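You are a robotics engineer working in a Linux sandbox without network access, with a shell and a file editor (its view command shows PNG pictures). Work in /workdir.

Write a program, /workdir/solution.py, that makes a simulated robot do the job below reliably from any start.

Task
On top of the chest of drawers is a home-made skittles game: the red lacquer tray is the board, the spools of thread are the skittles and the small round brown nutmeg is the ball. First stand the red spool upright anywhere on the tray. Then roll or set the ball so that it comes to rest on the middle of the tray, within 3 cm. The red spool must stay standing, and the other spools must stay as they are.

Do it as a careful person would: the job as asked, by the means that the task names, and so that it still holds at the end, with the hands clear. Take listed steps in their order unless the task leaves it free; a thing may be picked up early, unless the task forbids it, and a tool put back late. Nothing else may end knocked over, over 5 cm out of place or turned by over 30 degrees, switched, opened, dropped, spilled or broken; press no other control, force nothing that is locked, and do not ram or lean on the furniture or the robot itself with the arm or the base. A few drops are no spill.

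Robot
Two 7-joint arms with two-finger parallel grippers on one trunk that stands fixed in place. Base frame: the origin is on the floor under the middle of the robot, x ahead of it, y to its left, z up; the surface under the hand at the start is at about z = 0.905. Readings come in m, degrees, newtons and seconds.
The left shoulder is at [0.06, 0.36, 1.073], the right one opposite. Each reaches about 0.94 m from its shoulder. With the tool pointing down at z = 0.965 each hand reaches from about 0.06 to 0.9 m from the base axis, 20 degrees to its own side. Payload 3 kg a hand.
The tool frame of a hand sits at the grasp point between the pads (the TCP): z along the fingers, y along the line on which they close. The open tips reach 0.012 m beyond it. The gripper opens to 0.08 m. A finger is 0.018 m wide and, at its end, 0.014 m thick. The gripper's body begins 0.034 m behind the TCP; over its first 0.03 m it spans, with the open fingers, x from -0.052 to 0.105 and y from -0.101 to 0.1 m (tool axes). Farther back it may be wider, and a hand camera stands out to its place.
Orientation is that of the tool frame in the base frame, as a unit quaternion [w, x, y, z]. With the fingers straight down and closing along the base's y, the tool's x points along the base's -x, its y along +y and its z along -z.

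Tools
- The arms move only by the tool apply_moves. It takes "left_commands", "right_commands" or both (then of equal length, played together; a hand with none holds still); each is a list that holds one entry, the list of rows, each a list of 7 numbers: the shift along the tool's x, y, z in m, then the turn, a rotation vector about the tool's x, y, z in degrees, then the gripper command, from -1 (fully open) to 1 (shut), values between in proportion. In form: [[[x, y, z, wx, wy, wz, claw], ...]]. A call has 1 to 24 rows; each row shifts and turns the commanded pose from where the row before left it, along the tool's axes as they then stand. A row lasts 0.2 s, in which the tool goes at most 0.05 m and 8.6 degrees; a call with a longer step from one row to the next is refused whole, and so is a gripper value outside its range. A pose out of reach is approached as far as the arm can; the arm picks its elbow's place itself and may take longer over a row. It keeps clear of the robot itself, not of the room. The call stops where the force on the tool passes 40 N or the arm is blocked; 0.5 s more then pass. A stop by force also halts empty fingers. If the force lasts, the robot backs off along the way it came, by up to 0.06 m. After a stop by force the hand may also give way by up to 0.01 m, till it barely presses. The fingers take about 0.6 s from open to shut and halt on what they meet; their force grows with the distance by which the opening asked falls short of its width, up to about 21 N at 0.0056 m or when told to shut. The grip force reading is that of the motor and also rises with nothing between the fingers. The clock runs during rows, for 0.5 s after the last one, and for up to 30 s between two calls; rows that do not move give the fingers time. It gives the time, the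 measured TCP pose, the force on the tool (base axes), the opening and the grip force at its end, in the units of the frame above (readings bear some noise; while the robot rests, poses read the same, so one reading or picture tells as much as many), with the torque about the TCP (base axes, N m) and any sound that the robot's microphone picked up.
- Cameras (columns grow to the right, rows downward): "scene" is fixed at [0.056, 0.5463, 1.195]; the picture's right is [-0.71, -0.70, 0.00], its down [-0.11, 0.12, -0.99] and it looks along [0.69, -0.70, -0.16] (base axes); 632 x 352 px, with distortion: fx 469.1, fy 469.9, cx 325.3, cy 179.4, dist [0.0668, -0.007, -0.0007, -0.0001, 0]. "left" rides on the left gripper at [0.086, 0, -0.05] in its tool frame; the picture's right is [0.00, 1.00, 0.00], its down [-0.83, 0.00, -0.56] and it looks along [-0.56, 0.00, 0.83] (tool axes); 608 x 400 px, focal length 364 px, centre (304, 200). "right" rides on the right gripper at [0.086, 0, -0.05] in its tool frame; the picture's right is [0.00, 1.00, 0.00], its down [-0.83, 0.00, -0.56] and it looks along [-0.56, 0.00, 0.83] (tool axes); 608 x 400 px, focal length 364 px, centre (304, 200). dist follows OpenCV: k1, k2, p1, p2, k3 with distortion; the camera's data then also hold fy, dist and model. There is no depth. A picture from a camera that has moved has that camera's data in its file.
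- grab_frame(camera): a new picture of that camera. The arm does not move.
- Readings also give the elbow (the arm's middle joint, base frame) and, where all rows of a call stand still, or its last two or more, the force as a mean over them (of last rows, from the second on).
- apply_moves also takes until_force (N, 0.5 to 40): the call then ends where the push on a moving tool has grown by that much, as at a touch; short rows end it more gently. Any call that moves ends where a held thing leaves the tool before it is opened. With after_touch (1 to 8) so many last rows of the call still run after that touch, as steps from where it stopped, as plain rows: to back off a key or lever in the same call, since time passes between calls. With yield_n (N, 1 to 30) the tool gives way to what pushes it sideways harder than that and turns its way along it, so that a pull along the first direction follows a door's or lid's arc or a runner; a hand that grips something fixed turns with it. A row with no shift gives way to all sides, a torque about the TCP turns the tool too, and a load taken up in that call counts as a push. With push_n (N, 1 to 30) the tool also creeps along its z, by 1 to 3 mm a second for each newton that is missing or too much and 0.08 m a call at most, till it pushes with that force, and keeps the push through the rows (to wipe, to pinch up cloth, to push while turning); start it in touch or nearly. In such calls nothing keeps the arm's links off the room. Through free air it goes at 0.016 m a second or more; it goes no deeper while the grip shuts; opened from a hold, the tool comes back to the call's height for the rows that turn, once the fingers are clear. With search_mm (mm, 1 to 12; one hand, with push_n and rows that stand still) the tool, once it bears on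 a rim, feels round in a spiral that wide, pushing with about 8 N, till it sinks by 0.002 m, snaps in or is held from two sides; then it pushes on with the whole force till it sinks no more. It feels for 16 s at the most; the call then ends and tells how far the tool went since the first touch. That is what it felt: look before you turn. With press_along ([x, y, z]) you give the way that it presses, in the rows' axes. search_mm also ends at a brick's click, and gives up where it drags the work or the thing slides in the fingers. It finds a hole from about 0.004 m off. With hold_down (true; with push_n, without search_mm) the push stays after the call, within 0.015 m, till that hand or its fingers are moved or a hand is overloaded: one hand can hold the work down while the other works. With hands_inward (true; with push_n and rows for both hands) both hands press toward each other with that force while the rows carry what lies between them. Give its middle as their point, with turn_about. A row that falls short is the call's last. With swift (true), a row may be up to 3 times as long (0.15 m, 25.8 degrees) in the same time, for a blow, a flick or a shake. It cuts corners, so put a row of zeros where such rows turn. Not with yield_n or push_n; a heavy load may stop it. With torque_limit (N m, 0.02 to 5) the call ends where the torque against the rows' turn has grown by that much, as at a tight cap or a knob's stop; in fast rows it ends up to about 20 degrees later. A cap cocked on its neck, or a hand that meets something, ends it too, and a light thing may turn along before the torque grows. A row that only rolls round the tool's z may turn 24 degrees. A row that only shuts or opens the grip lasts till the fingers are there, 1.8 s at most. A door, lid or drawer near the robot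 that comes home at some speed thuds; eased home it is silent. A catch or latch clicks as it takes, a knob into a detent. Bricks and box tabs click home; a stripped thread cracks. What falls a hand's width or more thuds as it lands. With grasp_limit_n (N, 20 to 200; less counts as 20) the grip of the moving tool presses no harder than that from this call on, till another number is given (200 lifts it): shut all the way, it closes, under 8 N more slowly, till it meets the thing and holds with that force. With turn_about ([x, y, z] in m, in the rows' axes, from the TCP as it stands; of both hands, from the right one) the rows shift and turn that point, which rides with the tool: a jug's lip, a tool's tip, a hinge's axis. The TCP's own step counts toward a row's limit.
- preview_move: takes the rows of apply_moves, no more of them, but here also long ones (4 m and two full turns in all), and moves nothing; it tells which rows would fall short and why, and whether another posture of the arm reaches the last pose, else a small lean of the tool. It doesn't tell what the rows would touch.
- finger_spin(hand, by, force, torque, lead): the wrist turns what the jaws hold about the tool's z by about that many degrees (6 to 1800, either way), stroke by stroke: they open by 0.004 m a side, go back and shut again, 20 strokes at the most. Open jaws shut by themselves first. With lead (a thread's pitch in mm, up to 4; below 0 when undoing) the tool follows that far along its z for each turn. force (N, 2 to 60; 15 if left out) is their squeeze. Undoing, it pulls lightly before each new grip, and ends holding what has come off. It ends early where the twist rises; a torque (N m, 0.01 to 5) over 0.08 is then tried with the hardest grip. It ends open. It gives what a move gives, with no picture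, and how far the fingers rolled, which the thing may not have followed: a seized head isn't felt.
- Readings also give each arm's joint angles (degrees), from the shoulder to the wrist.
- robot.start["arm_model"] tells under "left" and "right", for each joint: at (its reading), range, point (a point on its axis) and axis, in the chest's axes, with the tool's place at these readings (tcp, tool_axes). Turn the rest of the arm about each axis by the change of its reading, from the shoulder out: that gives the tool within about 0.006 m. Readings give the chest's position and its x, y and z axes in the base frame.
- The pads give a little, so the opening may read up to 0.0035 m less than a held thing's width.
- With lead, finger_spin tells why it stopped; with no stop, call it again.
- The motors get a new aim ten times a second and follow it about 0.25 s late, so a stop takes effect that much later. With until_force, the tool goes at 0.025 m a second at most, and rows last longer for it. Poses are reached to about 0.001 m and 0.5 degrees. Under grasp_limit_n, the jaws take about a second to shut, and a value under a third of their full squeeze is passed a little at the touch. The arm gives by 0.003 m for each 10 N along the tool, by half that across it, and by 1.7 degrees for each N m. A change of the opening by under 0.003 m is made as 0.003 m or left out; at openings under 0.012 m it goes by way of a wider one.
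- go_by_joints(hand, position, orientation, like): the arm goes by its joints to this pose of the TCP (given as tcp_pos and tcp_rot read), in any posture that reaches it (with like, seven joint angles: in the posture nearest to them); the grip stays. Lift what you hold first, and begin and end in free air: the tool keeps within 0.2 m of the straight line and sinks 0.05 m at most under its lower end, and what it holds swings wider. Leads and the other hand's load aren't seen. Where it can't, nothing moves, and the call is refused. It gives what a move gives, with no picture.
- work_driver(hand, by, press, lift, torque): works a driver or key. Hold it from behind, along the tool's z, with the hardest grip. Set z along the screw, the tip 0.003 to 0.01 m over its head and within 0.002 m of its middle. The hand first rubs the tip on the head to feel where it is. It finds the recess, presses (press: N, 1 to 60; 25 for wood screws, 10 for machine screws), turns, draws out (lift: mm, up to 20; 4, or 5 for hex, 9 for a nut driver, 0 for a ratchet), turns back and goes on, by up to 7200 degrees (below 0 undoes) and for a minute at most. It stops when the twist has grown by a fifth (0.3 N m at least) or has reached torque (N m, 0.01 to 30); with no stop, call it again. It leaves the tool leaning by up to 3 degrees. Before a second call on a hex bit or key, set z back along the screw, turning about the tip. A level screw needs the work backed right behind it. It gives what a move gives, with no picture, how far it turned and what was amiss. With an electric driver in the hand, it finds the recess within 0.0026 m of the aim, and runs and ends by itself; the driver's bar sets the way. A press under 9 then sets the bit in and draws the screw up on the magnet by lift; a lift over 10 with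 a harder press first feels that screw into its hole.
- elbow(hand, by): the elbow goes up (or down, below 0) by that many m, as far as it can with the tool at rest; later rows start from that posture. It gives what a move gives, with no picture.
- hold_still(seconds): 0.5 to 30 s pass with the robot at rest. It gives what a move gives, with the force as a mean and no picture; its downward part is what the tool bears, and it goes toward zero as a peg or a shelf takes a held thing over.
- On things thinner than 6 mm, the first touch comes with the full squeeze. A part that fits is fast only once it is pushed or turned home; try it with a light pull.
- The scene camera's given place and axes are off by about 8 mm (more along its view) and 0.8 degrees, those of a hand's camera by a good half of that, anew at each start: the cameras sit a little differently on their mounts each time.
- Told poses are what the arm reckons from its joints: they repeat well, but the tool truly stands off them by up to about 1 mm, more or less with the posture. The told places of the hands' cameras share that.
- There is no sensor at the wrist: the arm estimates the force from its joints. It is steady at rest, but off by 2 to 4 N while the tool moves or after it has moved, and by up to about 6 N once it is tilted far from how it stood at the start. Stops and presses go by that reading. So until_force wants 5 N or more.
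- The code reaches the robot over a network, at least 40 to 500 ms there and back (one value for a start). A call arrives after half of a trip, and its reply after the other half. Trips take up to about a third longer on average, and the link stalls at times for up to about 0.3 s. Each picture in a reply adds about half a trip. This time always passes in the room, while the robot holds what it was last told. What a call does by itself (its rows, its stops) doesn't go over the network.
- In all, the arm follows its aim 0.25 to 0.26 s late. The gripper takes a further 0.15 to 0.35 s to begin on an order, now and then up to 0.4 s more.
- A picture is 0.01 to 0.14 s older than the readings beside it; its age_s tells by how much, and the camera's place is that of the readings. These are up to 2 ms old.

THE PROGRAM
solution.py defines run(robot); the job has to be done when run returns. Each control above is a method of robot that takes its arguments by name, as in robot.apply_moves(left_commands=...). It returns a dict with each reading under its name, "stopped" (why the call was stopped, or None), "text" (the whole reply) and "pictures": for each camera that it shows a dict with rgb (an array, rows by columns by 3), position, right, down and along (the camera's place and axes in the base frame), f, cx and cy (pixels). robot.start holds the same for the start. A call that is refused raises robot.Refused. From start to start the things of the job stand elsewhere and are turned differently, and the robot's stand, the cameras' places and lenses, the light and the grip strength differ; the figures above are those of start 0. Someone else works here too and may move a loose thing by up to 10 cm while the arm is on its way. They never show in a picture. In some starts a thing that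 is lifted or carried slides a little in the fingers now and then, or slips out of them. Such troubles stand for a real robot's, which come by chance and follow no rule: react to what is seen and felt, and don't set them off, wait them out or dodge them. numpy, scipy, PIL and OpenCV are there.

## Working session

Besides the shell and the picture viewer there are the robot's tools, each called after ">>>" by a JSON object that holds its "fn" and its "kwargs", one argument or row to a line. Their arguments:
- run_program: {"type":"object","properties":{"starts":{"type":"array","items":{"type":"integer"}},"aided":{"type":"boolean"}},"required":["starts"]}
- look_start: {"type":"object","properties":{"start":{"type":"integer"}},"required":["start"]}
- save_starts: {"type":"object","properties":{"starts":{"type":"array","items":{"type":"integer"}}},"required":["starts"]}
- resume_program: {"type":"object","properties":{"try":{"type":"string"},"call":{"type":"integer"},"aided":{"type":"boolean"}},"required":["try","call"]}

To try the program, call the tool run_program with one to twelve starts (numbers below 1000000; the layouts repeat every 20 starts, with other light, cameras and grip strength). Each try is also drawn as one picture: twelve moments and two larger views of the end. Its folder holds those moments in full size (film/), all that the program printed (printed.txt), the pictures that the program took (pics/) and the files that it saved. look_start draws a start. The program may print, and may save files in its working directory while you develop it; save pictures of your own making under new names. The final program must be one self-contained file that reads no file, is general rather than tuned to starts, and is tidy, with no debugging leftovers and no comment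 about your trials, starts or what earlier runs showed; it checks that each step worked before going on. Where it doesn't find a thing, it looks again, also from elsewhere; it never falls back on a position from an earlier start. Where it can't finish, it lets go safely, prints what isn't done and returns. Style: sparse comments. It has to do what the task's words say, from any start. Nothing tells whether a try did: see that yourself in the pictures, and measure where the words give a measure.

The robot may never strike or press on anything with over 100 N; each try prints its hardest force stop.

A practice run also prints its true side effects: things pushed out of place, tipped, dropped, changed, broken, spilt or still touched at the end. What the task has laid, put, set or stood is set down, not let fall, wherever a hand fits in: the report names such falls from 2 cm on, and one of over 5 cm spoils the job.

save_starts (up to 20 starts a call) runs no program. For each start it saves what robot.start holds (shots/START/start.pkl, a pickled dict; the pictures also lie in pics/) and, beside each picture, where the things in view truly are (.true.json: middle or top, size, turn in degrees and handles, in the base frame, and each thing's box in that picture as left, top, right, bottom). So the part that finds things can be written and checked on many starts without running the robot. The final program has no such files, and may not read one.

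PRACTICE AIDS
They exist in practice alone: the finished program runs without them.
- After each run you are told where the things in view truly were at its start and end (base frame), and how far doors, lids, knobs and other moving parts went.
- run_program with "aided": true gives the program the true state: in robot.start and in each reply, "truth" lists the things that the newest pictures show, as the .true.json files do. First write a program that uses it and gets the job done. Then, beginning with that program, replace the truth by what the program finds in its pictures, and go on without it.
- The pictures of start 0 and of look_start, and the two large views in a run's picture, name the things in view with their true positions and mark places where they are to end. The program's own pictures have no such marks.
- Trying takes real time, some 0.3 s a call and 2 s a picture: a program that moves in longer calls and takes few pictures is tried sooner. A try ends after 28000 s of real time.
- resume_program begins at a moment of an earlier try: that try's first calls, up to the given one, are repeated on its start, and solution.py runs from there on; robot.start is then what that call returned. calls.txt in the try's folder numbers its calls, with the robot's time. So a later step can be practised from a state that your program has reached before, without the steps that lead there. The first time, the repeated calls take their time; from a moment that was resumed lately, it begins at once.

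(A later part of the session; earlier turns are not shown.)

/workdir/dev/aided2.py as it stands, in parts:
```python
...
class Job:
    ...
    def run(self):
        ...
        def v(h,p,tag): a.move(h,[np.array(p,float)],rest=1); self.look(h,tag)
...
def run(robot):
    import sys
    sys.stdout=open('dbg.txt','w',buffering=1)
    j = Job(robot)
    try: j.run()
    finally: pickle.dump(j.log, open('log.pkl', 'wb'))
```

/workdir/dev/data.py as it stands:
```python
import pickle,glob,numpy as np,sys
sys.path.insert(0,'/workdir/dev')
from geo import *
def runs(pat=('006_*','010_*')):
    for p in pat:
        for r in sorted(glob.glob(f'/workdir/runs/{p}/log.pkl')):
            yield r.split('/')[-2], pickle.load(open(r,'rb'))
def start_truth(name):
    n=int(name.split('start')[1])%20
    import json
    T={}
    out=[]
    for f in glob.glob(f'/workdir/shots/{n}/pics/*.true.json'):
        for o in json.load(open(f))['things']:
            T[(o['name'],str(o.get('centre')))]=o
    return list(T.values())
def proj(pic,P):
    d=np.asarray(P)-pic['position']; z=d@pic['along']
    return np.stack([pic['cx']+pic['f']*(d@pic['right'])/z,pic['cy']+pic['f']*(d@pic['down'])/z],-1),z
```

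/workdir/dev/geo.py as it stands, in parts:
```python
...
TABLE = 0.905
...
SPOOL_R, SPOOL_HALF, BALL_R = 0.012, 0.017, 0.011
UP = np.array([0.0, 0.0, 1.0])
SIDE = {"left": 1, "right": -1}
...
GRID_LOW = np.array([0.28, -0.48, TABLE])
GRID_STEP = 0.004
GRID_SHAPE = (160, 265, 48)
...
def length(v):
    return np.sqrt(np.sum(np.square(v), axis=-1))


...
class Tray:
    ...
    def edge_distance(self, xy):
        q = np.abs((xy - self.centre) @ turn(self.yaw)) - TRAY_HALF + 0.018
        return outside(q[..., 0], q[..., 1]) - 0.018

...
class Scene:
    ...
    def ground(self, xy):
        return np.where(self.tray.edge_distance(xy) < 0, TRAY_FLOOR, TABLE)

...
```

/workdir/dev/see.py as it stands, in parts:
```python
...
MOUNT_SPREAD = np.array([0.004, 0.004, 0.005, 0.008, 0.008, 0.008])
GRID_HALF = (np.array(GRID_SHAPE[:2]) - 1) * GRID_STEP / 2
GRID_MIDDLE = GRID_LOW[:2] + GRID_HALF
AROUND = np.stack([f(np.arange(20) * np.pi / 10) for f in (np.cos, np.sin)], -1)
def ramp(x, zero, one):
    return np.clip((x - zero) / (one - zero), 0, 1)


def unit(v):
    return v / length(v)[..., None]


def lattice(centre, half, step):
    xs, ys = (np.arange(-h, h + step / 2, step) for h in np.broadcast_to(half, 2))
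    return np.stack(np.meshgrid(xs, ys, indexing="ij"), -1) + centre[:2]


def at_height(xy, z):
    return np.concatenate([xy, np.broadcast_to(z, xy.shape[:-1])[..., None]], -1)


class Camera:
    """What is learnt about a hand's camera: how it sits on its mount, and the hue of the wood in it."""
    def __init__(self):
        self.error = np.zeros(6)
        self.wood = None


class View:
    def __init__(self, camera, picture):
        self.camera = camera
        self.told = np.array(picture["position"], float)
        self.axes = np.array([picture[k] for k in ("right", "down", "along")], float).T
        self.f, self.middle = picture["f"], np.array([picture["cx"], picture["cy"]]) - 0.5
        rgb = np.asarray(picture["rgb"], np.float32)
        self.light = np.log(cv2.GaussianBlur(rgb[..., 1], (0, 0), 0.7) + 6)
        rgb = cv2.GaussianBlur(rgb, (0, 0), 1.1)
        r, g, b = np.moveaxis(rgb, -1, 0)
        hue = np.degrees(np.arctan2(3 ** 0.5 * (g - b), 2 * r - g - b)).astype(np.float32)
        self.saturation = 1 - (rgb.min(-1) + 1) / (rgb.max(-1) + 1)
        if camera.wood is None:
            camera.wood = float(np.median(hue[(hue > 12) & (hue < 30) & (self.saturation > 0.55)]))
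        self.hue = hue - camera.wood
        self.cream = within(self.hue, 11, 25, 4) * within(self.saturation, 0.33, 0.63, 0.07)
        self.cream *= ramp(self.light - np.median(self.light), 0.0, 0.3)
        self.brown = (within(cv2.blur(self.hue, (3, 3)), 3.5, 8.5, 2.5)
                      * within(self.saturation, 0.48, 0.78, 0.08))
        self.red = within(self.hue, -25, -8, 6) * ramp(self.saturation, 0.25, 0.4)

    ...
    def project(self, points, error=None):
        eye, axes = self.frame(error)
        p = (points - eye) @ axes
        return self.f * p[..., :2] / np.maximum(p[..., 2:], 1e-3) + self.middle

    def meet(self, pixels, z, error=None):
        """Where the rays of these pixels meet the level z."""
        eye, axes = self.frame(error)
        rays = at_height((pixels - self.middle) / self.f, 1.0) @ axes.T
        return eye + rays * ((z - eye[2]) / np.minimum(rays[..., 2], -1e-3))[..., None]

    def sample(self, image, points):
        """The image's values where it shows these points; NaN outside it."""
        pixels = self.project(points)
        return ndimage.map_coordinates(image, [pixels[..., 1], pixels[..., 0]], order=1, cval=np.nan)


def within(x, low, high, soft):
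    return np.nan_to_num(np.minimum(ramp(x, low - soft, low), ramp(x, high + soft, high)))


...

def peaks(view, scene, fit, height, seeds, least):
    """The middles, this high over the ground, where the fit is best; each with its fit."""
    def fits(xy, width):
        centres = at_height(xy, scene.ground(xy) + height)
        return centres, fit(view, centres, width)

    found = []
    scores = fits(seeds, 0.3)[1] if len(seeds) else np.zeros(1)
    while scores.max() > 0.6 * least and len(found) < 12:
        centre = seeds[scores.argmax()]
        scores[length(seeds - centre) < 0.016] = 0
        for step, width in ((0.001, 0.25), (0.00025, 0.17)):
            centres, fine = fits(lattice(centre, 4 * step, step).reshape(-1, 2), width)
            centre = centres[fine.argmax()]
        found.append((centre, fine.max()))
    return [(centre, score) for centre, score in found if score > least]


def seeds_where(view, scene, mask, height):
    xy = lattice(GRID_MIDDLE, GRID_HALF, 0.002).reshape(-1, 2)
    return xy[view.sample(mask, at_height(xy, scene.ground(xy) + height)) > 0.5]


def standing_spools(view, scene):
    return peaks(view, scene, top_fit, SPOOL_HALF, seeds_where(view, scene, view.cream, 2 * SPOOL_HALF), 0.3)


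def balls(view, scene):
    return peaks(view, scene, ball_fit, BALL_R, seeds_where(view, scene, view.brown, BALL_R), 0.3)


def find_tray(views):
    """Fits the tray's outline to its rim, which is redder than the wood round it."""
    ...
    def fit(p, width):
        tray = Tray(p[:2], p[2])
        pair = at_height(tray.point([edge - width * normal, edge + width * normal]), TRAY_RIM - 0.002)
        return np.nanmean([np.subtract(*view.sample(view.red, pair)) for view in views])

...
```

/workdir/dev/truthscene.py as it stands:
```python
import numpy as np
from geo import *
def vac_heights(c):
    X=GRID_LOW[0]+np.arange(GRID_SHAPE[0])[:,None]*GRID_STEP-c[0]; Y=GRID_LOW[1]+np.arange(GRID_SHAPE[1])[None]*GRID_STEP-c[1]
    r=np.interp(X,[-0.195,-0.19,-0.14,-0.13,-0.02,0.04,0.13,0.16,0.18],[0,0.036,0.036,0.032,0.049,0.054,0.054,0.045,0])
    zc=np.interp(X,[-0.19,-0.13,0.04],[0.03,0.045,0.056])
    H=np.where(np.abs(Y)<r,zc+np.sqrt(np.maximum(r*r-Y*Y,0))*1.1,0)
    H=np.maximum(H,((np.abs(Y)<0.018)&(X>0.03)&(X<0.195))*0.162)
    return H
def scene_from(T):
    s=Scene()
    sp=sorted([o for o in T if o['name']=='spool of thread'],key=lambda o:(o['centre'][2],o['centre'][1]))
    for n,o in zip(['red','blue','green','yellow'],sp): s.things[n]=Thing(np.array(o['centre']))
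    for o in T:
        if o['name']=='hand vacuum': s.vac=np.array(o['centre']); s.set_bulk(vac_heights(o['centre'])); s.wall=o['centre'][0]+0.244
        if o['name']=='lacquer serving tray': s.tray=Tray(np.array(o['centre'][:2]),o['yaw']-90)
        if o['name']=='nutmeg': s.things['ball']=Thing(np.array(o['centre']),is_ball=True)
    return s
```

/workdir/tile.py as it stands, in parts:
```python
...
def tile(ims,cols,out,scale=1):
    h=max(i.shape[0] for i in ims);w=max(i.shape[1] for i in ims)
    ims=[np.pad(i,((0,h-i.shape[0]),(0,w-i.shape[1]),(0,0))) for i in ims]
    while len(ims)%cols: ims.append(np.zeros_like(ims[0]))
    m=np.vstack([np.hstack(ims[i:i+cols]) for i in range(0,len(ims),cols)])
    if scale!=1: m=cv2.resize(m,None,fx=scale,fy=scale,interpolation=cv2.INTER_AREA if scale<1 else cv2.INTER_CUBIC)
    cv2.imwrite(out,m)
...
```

```bash
cd /workdir && cat > dev/crop2.py <<'E'
from data import *
from see import *
sys.path.insert(0,'/workdir'); import tile
ERR=pickle.load(open('/workdir/dev/err.pkl','rb')); D=dict(runs())
ims=[]
for spec in sys.argv[1:]:
    n,t,x,y,z=spec.split(':'); name=[k for k in D if k.endswith('start'+n)][0]
    cams={h:Camera() for h in SIDE}
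    for l in D[name]:
        cams[l['cam']].error=ERR[name,l['cam']]; w=View(cams[l['cam']],l['pic'])
        if l['tag']==t: v,ll=w,l
    P=np.array([x,y,z],float); uv=v.project(P); r=364*0.035/length(P-v.eye); N=200
    M=np.array([[2*r/N,0,uv[0]-r],[0,2*r/N,uv[1]-r]])
    f=lambda im: cv2.warpAffine(im,M,(N,N),flags=cv2.WARP_INVERSE_MAP|cv2.INTER_LINEAR)
    ims.append([f(ll['pic']['rgb'][:,:,::-1].copy()),f(cv2.applyColorMap(np.clip((v.hue+19)/50*255,0,255).astype(np.uint8),cv2.COLORMAP_TURBO)),f(np.uint8(255*np.dstack([v.cream,v.brown,v.red])))])
tile.tile([i[k] for k in range(3) for i in ims],len(ims),'/workdir/pics/t.png',1)
E
cd dev && python3 crop2.py 36:R3:0.402:0.154:0.939 0:R3:0.397:0.102:0.939 34:R1:0.766:0.1:0.939 35:R2:0.673:-0.092:0.921 34:R2:0.673:-0.203:0.921 32:end:0.656:-0.145:0.921 36:ball_hover:0.593:0.204:0.916 35:end:0.58:-0.04:0.921
```

```text
(no output)
```

View /workdir/pics/t.png

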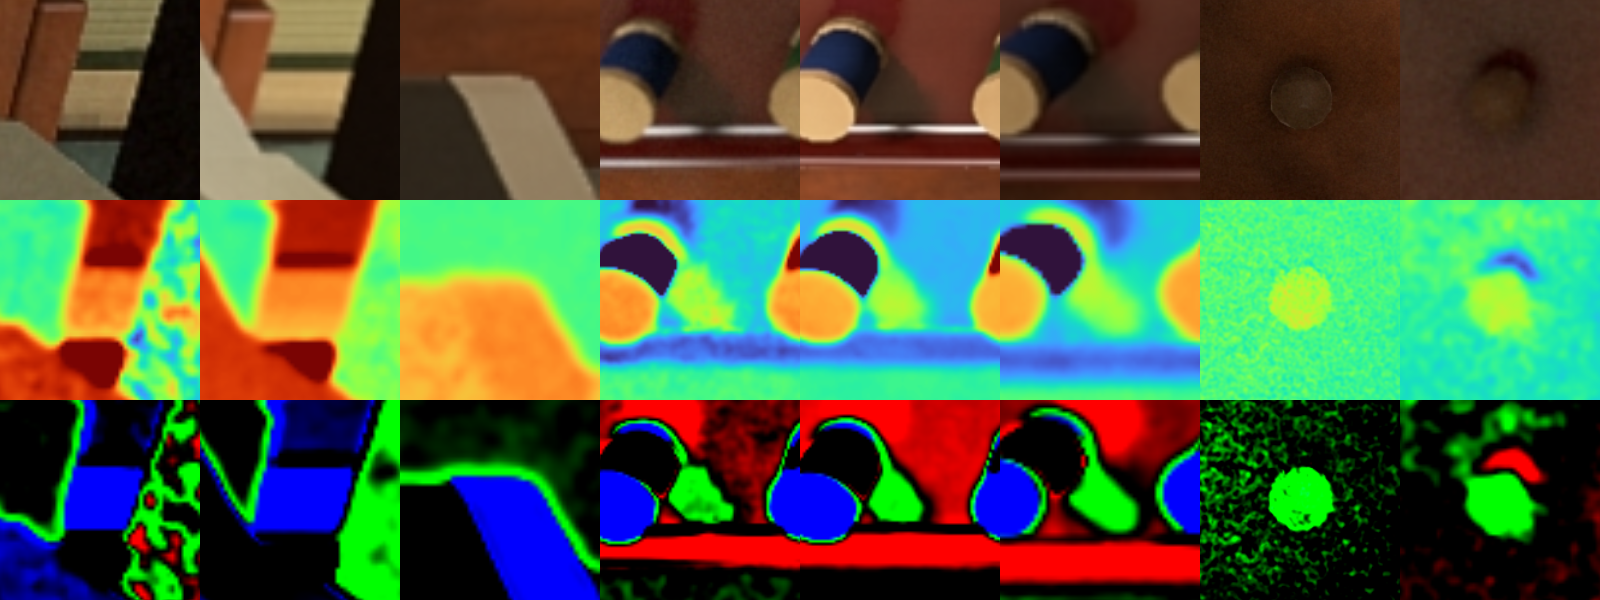

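```bash
cd /workdir/dev && python3 - <<'E'
s=open('see.py').read()
a=s.index('def peaks('); b=s.index('def seeds_where')
s=s[:a]+'''def peaks(view, scene, fit, height, seeds):
    """The middles, this high over the ground, where the fit is good; each with its fit."""
    def lifted(xy):
        return at_height(xy, scene.ground(xy) + height)

    found = []
    scores = fit(view, lifted(seeds), 0.3) if len(seeds) else np.zeros(1)
    while scores.max() > 0.35 and len(found) < 12:
        xy = seeds[scores.argmax()]
        scores[length(seeds - xy) < 0.016] = 0
        for step, width in ((0.0008, 0.2), (0.0003, 0.08)):
            near = lattice(xy, 5 * step, step).reshape(-1, 2)
            fits = fit(view, lifted(near), width)
            xy = np.average(near, axis=0, weights=np.exp((fits - fits.max()) / 0.02))
        found.append((lifted(xy), fit(view, lifted(xy[None]), 0.25)[0]))
    return [(centre, score) for centre, score in found if score > 0.5]


'''+s[b:]
s=s.replace("2 * SPOOL_HALF), 0.3)","2 * SPOOL_HALF))").replace("view.brown, BALL_R), 0.3)","view.brown, BALL_R))")
open('see.py','w').write(s)
E
cat > t_det2.py <<'E'
from data import *
from see import *
import warnings,time; warnings.simplefilter('ignore')
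ERR=pickle.load(open('err.pkl','rb')); R=[]
np.set_printoptions(suppress=True,linewidth=200,precision=2)
for name,L in runs():
    cams={h:Camera() for h in SIDE}
    for h in SIDE: cams[h].error=ERR[name,h]
    T=start_truth(name); tray=Tray(np.array([o for o in T if o['name']=='lacquer serving tray'][0]['centre'][:2]),0)
    sc=Scene(); sc.tray=tray
    for l in L:
        v=View(cams[l['cam']],l['pic']); tag=l['tag']
        if not(tag in('R1','R2','R3','L1','L2','L3','end') or tag.endswith(('hover','after','overview'))): continue
        for c,s in balls(v,sc):
            d=length(c[:2]-l['things']['ball'][:2])
            r=unit(v.eye-c); e1=unit(np.cross(r,[1,0,0.01])); ring=AROUND@np.array([e1,np.cross(r,e1)])*0.01
            li=v.sample(v.light,c+ring*0.5); lo=v.sample(v.light,c+ring*1.3)
            R.append([d<0.008,c[2]>0.919,s,np.nanmean(li)-np.nanmedian(lo),np.nanmean(li)-np.nanquantile(lo,.25),np.nanmean(v.sample(v.saturation,c+ring*.5)),d*1000])
R=np.array(R)
for t in (1,0):
    for k in (0,1):
        a=R[(R[:,0]==t)&(R[:,1]==k)]; print('true' if t else 'false','tray' if k else 'wood',len(a),*[np.quantile(a[:,i],[0,.05,.5,.95,1]) for i in range(2,7)])
E
time python3 t_det2.py
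```

```text
true wood 144 [0.56 0.73 0.91 0.95 0.98] [-0.23 -0.11  0.41  0.61  1.18] [0.06 0.26 0.61 0.98 1.71] [0.49 0.55 0.59 0.65 0.71] [0.1  0.24 0.88 2.63 4.78]
true tray 36 [0.83 0.87 0.98 1.   1.  ] [0.05 0.08 0.32 0.95 1.12] [0.4  0.58 0.83 1.43 1.47] [0.55 0.57 0.61 0.66 0.67] [0.15 0.26 0.7  1.28 1.52]
false wood 3 [0.52 0.53 0.56 0.56 0.56] [-0.06 -0.06 -0.   -0.   -0.  ] [0.06 0.06 0.13 0.17 0.18] [0.66 0.67 0.71 0.75 0.75] [264.38 266.8  288.58 411.93 425.63]
false tray 41 [0.5  0.51 0.62 0.79 0.83] [-0.13 -0.11  0.01  0.24  0.43] [0.08 0.13 0.44 0.73 0.89] [0.45 0.45 0.49 0.53 0.57] [107.92 108.72 266.05 415.12 416.96]
real	0m15.803s
user	0m28.335s
sys	0m0.448s
```

```bash
cd /workdir/dev && python3 - <<'E'
s=open('see.py').read()
s=s.replace("within(self.saturation, 0.48, 0.78, 0.08))","within(self.saturation, 0.52, 0.76, 0.09))")
s+='''

def gather(sightings, radius):
    """Groups (view, centre, fit) sightings of one place; the best supported group comes first."""
    groups = []
    for sighting in sorted(sightings, key=lambda s: -s[2]):
        near = [g for g in groups if length(g[0][1][:2] - sighting[1][:2]) < radius]
        if near:
            near[0].append(sighting)
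        else:
            groups.append([sighting])
    return sorted(groups, key=lambda g: -sum(fit ** 2 for _, _, fit in g))


def place_of(group):
    weights = [fit ** 4 / length(centre - view.eye) ** 2 for view, centre, fit in group]
    return np.average([centre for _, centre, _ in group], axis=0, weights=weights)


def sightings_of(finder, views, scene):
    return [(view, centre, fit) for view in views for centre, fit in finder(view, scene)]


def calibrate(views, scene):
    """Finds the cameras' mount errors that make all sightings of the spools' tops agree."""
    cameras = list({id(view.camera): view.camera for view in views}.values())
    clear = [s for s in sightings_of(standing_spools, views, scene) if s[2] > 0.85]
    marks = [[(view, view.project(centre + UP * SPOOL_HALF), group[0][1][2] + SPOOL_HALF)
              for view, centre, _ in group] for group in gather(clear, 0.022) if len(group) > 1]

    def misfit(p):
        errors = p.reshape(-1, 6) * MOUNT_SPREAD
        parts = [p]
        for mark in marks:
            xy = np.array([view.meet(pixel, z, errors[cameras.index(view.camera)])[:2] for view, pixel, z in mark])
            parts.append((xy - np.mean(xy, 0)).ravel() / 0.0006)
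        return np.concatenate(parts)

    best = least_squares(misfit, np.zeros(6 * len(cameras)), loss="soft_l1", f_scale=1.5).x
    for camera, error in zip(cameras, best.reshape(-1, 6)):
        camera.error = error * MOUNT_SPREAD


def redness(views, centre):
    """How red the thread of a standing spool is, from the views that show its side."""
    total = weight = 0.0
    for view in views:
        sight = view.eye - centre
        toward = unit(sight * [1, 1, 0])
        side = centre + 0.011 * toward + np.outer([-0.008, -0.004, 0.0, 0.004], UP)
        red = view.sample(view.red, side).mean()
        slant = ramp(length(sight[:2]) / sight[2], 0.12, 0.4)
        if np.isfinite(red):
            total, weight = total + slant * red, weight + slant
    return total / (weight + 0.05)


def find_back_edge(views):
    """How far ahead the chest's top ends."""
    points = at_height(lattice(GRID_MIDDLE, GRID_HALF, 0.002), TABLE)
    wood = np.array([view.sample(view.wood, points) for view in views])
    wood = np.nansum(wood, 0) / np.maximum(np.isfinite(wood).sum(0), 1)
    drop = (wood[:-4] - wood[4:]).mean(1)
    return points[2:-2, 0, 0][np.argmax(np.convolve(drop, np.ones(3), "same"))]


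def find_bulk(views, scene):
    """Heights of the large things: what is left when all space seen against wood or wall is cut away."""
    xy = lattice(GRID_MIDDLE, GRID_HALF, GRID_STEP)
    levels = (np.arange(GRID_SHAPE[2]) + 0.5) * GRID_STEP
    cells = np.argwhere(np.broadcast_to((scene.tray.edge_distance(xy) > 0.004)[..., None], GRID_SHAPE))
    points = GRID_LOW + (cells + [0, 0, 0.5]) * GRID_STEP
    on_top = np.zeros(GRID_SHAPE[:2], bool)
    for view in views:
        pixels = np.moveaxis(np.indices(view.hue.shape)[::-1], 0, -1)
        wall = ((view.meet(pixels, TABLE)[..., 0] > scene.wall - 0.016) & (view.hue > 4)
                & (view.saturation > 0.27) & (view.light > np.median(view.light) - 0.1))
        free = cv2.medianBlur(np.uint8((wall | (view.wood > 0.5)) & ~view.fingers), 5)
        free = cv2.erode(free, np.ones((3, 3))).astype(np.float32)
        kept = ~(view.sample(free, points) > 0.5)
        cells, points = cells[kept], points[kept]
        on_top |= view.sample(view.wood, at_height(xy, TABLE)) > 0.5
    solid = np.zeros(GRID_SHAPE, bool)
    solid[tuple(cells.T)] = True
    return solid, on_top
'''
s=s.replace('''        self.red = ''','''        self.wood = within(self.hue, -5, 9, 2) * ramp(self.saturation, 0.42, 0.5)
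        rows, columns = np.indices(hue.shape)
        self.fingers = (rows > 0.69 * hue.shape[0]) & (np.abs(columns - self.middle[0]) > 0.3 * self.f)
        self.red = ''')
s=s.replace("self.wood = None","self.wood_hue = None").replace("camera.wood is","camera.wood_hue is").replace("camera.wood =","camera.wood_hue =").replace("hue - camera.wood\n","hue - camera.wood_hue\n")
open('see.py','w').write(s)
E
cat > t_surv.py <<'E'
from data import *
from see import *
from truthscene import vac_heights
sys.path.insert(0,'/workdir'); import tile
import warnings,time; warnings.simplefilter('ignore')
np.set_printoptions(suppress=True,linewidth=200,precision=1)
ims=[]
for name,L in list(runs())[::3]:
    cams={h:Camera() for h in SIDE}
    T=start_truth(name); tray=np.array([o for o in T if o['name']=='lacquer serving tray'][0]['centre'][:2]); vac=[o for o in T if o['name']=='hand vacuum'][0]['centre']
    V=[View(cams[l['cam']],l['pic']) for l in L[:6]]; sc=Scene(); t0=time.time()
    sc.tray,q=find_tray(V[:1]); calibrate(V,sc); sc.tray,q=find_tray(V); t1=time.time()
    back=find_back_edge(V); sc.wall=back+0.012
    G=[g for g in gather(sightings_of(standing_spools,V,sc),0.01)]
    o=[]
    for g in G:
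        c=place_of(g); d=min((c-l for l in L[0]['things'].values()),key=length); o.append((len(g),(d[:2]*1000).round(1).tolist(),round(redness(V,c),2)))
    B=gather(sightings_of(balls,V,sc),0.01)
    print(name,'tray',(sc.tray.centre-tray)*1000,round(sc.tray.yaw,1),round(q,2),'back',round(back-vac[0],3),'ball',(place_of(B[0])-L[0]['things']['ball'])[:2]*1000,[round(sum(s[2]**2 for s in g),1) for g in B[:3]]); print('   ',*o)
    solid,top=find_bulk(V,sc); 
    H=np.where(solid.any(-1),(48-np.argmax(solid[...,::-1],-1))*GRID_STEP,0)
    lo=np.argmax(solid,-1); run=solid|(np.arange(48)<lo[...,None]); H2=np.where((lo<16)&solid.any(-1),np.where(run.all(-1),48,np.argmin(run,-1))*GRID_STEP,0)
    cm=lambda H: cv2.applyColorMap(np.uint8(np.clip(H/0.2,0,1)*255),cv2.COLORMAP_TURBO)
    ims+=[cm(H),cm(H2),cm(vac_heights(vac)),cm(top*0.1)]
    print('    t',round(t1-t0,1),round(time.time()-t1,1))
tile.tile(ims,4,'/workdir/pics/t.png',1.6)
E
time python3 t_surv.py
```

```text
006_start0 tray [-0.7 -0.7] -0.0 0.65 back 0.242 ball [-0.9 -0.4] [np.float32(4.0)]
    (5, [-0.9, 0.0], np.float64(0.98)) (4, [-0.1, -0.6], np.float64(0.0)) (3, [0.1, -0.7], np.float64(0.0)) (3, [-0.1, -0.4], np.float64(0.0)) (1, [-171.2, 22.8], np.float64(0.22)) (1, [68.7, 19.8], np.float64(0.0))
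    t 1.0 1.3
006_start19 tray [-0.3  0.5] 0.0 0.77 back 0.244 ball [ 0.2 -0. ] [np.float32(1.6), np.float32(0.3)]
    (5, [-0.4, -0.1], np.float64(0.87)) (4, [0.2, -0.4], np.float64(0.0)) (4, [0.3, -0.5], np.float64(0.0)) (4, [0.3, -0.3], np.float64(0.0)) (1, [146.5, 79.1], np.float64(0.0))
    t 1.0 1.3
010_start23 tray [-0.4 -1.2] 0.1 0.59 back 0.242 ball [-1.2 -0.4] [np.float32(3.4)]
    (4, [-0.5, -2.1], np.float64(0.0)) (4, [-0.5, -1.7], np.float64(0.0)) (4, [-1.6, 0.3], np.float64(0.97)) (3, [-0.5, -2.4], np.float64(0.0))
    t 0.7 1.1
010_start27 tray [-1.  -0.2] 0.1 0.78 back 0.242 ball [-0.5 -0.8] [np.float32(3.3)]
    (5, [-0.5, -0.6], np.float64(0.95)) (4, [-0.4, -0.5], np.float64(0.0)) (4, [-0.4, -0.6], np.float64(0.0)) (4, [-0.3, -0.5], np.float64(0.0)) (1, [-134.6, -35.2], np.float64(0.0))
    t 0.9 1.2
010_start30 tray [-1.7  0.2] 0.0 0.8 back 0.242 ball [-0.8 -1.2] [np.float32(3.8)]
    (4, [-1.2, 0.1], np.float64(0.0)) (4, [-1.1, -0.3], np.float64(0.0)) (4, [-1.1, -0.6], np.float64(0.0)) (3, [-0.6, -0.2], np.float64(0.96))
    t 0.9 1.3
010_start34 tray [-0.5  0.6] 0.3 0.75 back 0.242 ball [-0.8 -0.2] [np.float32(3.1)]
    (4, [-0.4, -0.5], np.float64(0.89)) (4, [-0.2, -0.3], np.float64(0.0)) (4, [-0.3, -0.3], np.float64(0.0)) (3, [-0.3, 0.1], np.float64(0.0)) (1, [154.4, -105.3], np.float64(0.0))
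    t 0.9 1.1
real	0m14.030s
user	0m22.712s
sys	0m1.106s
```

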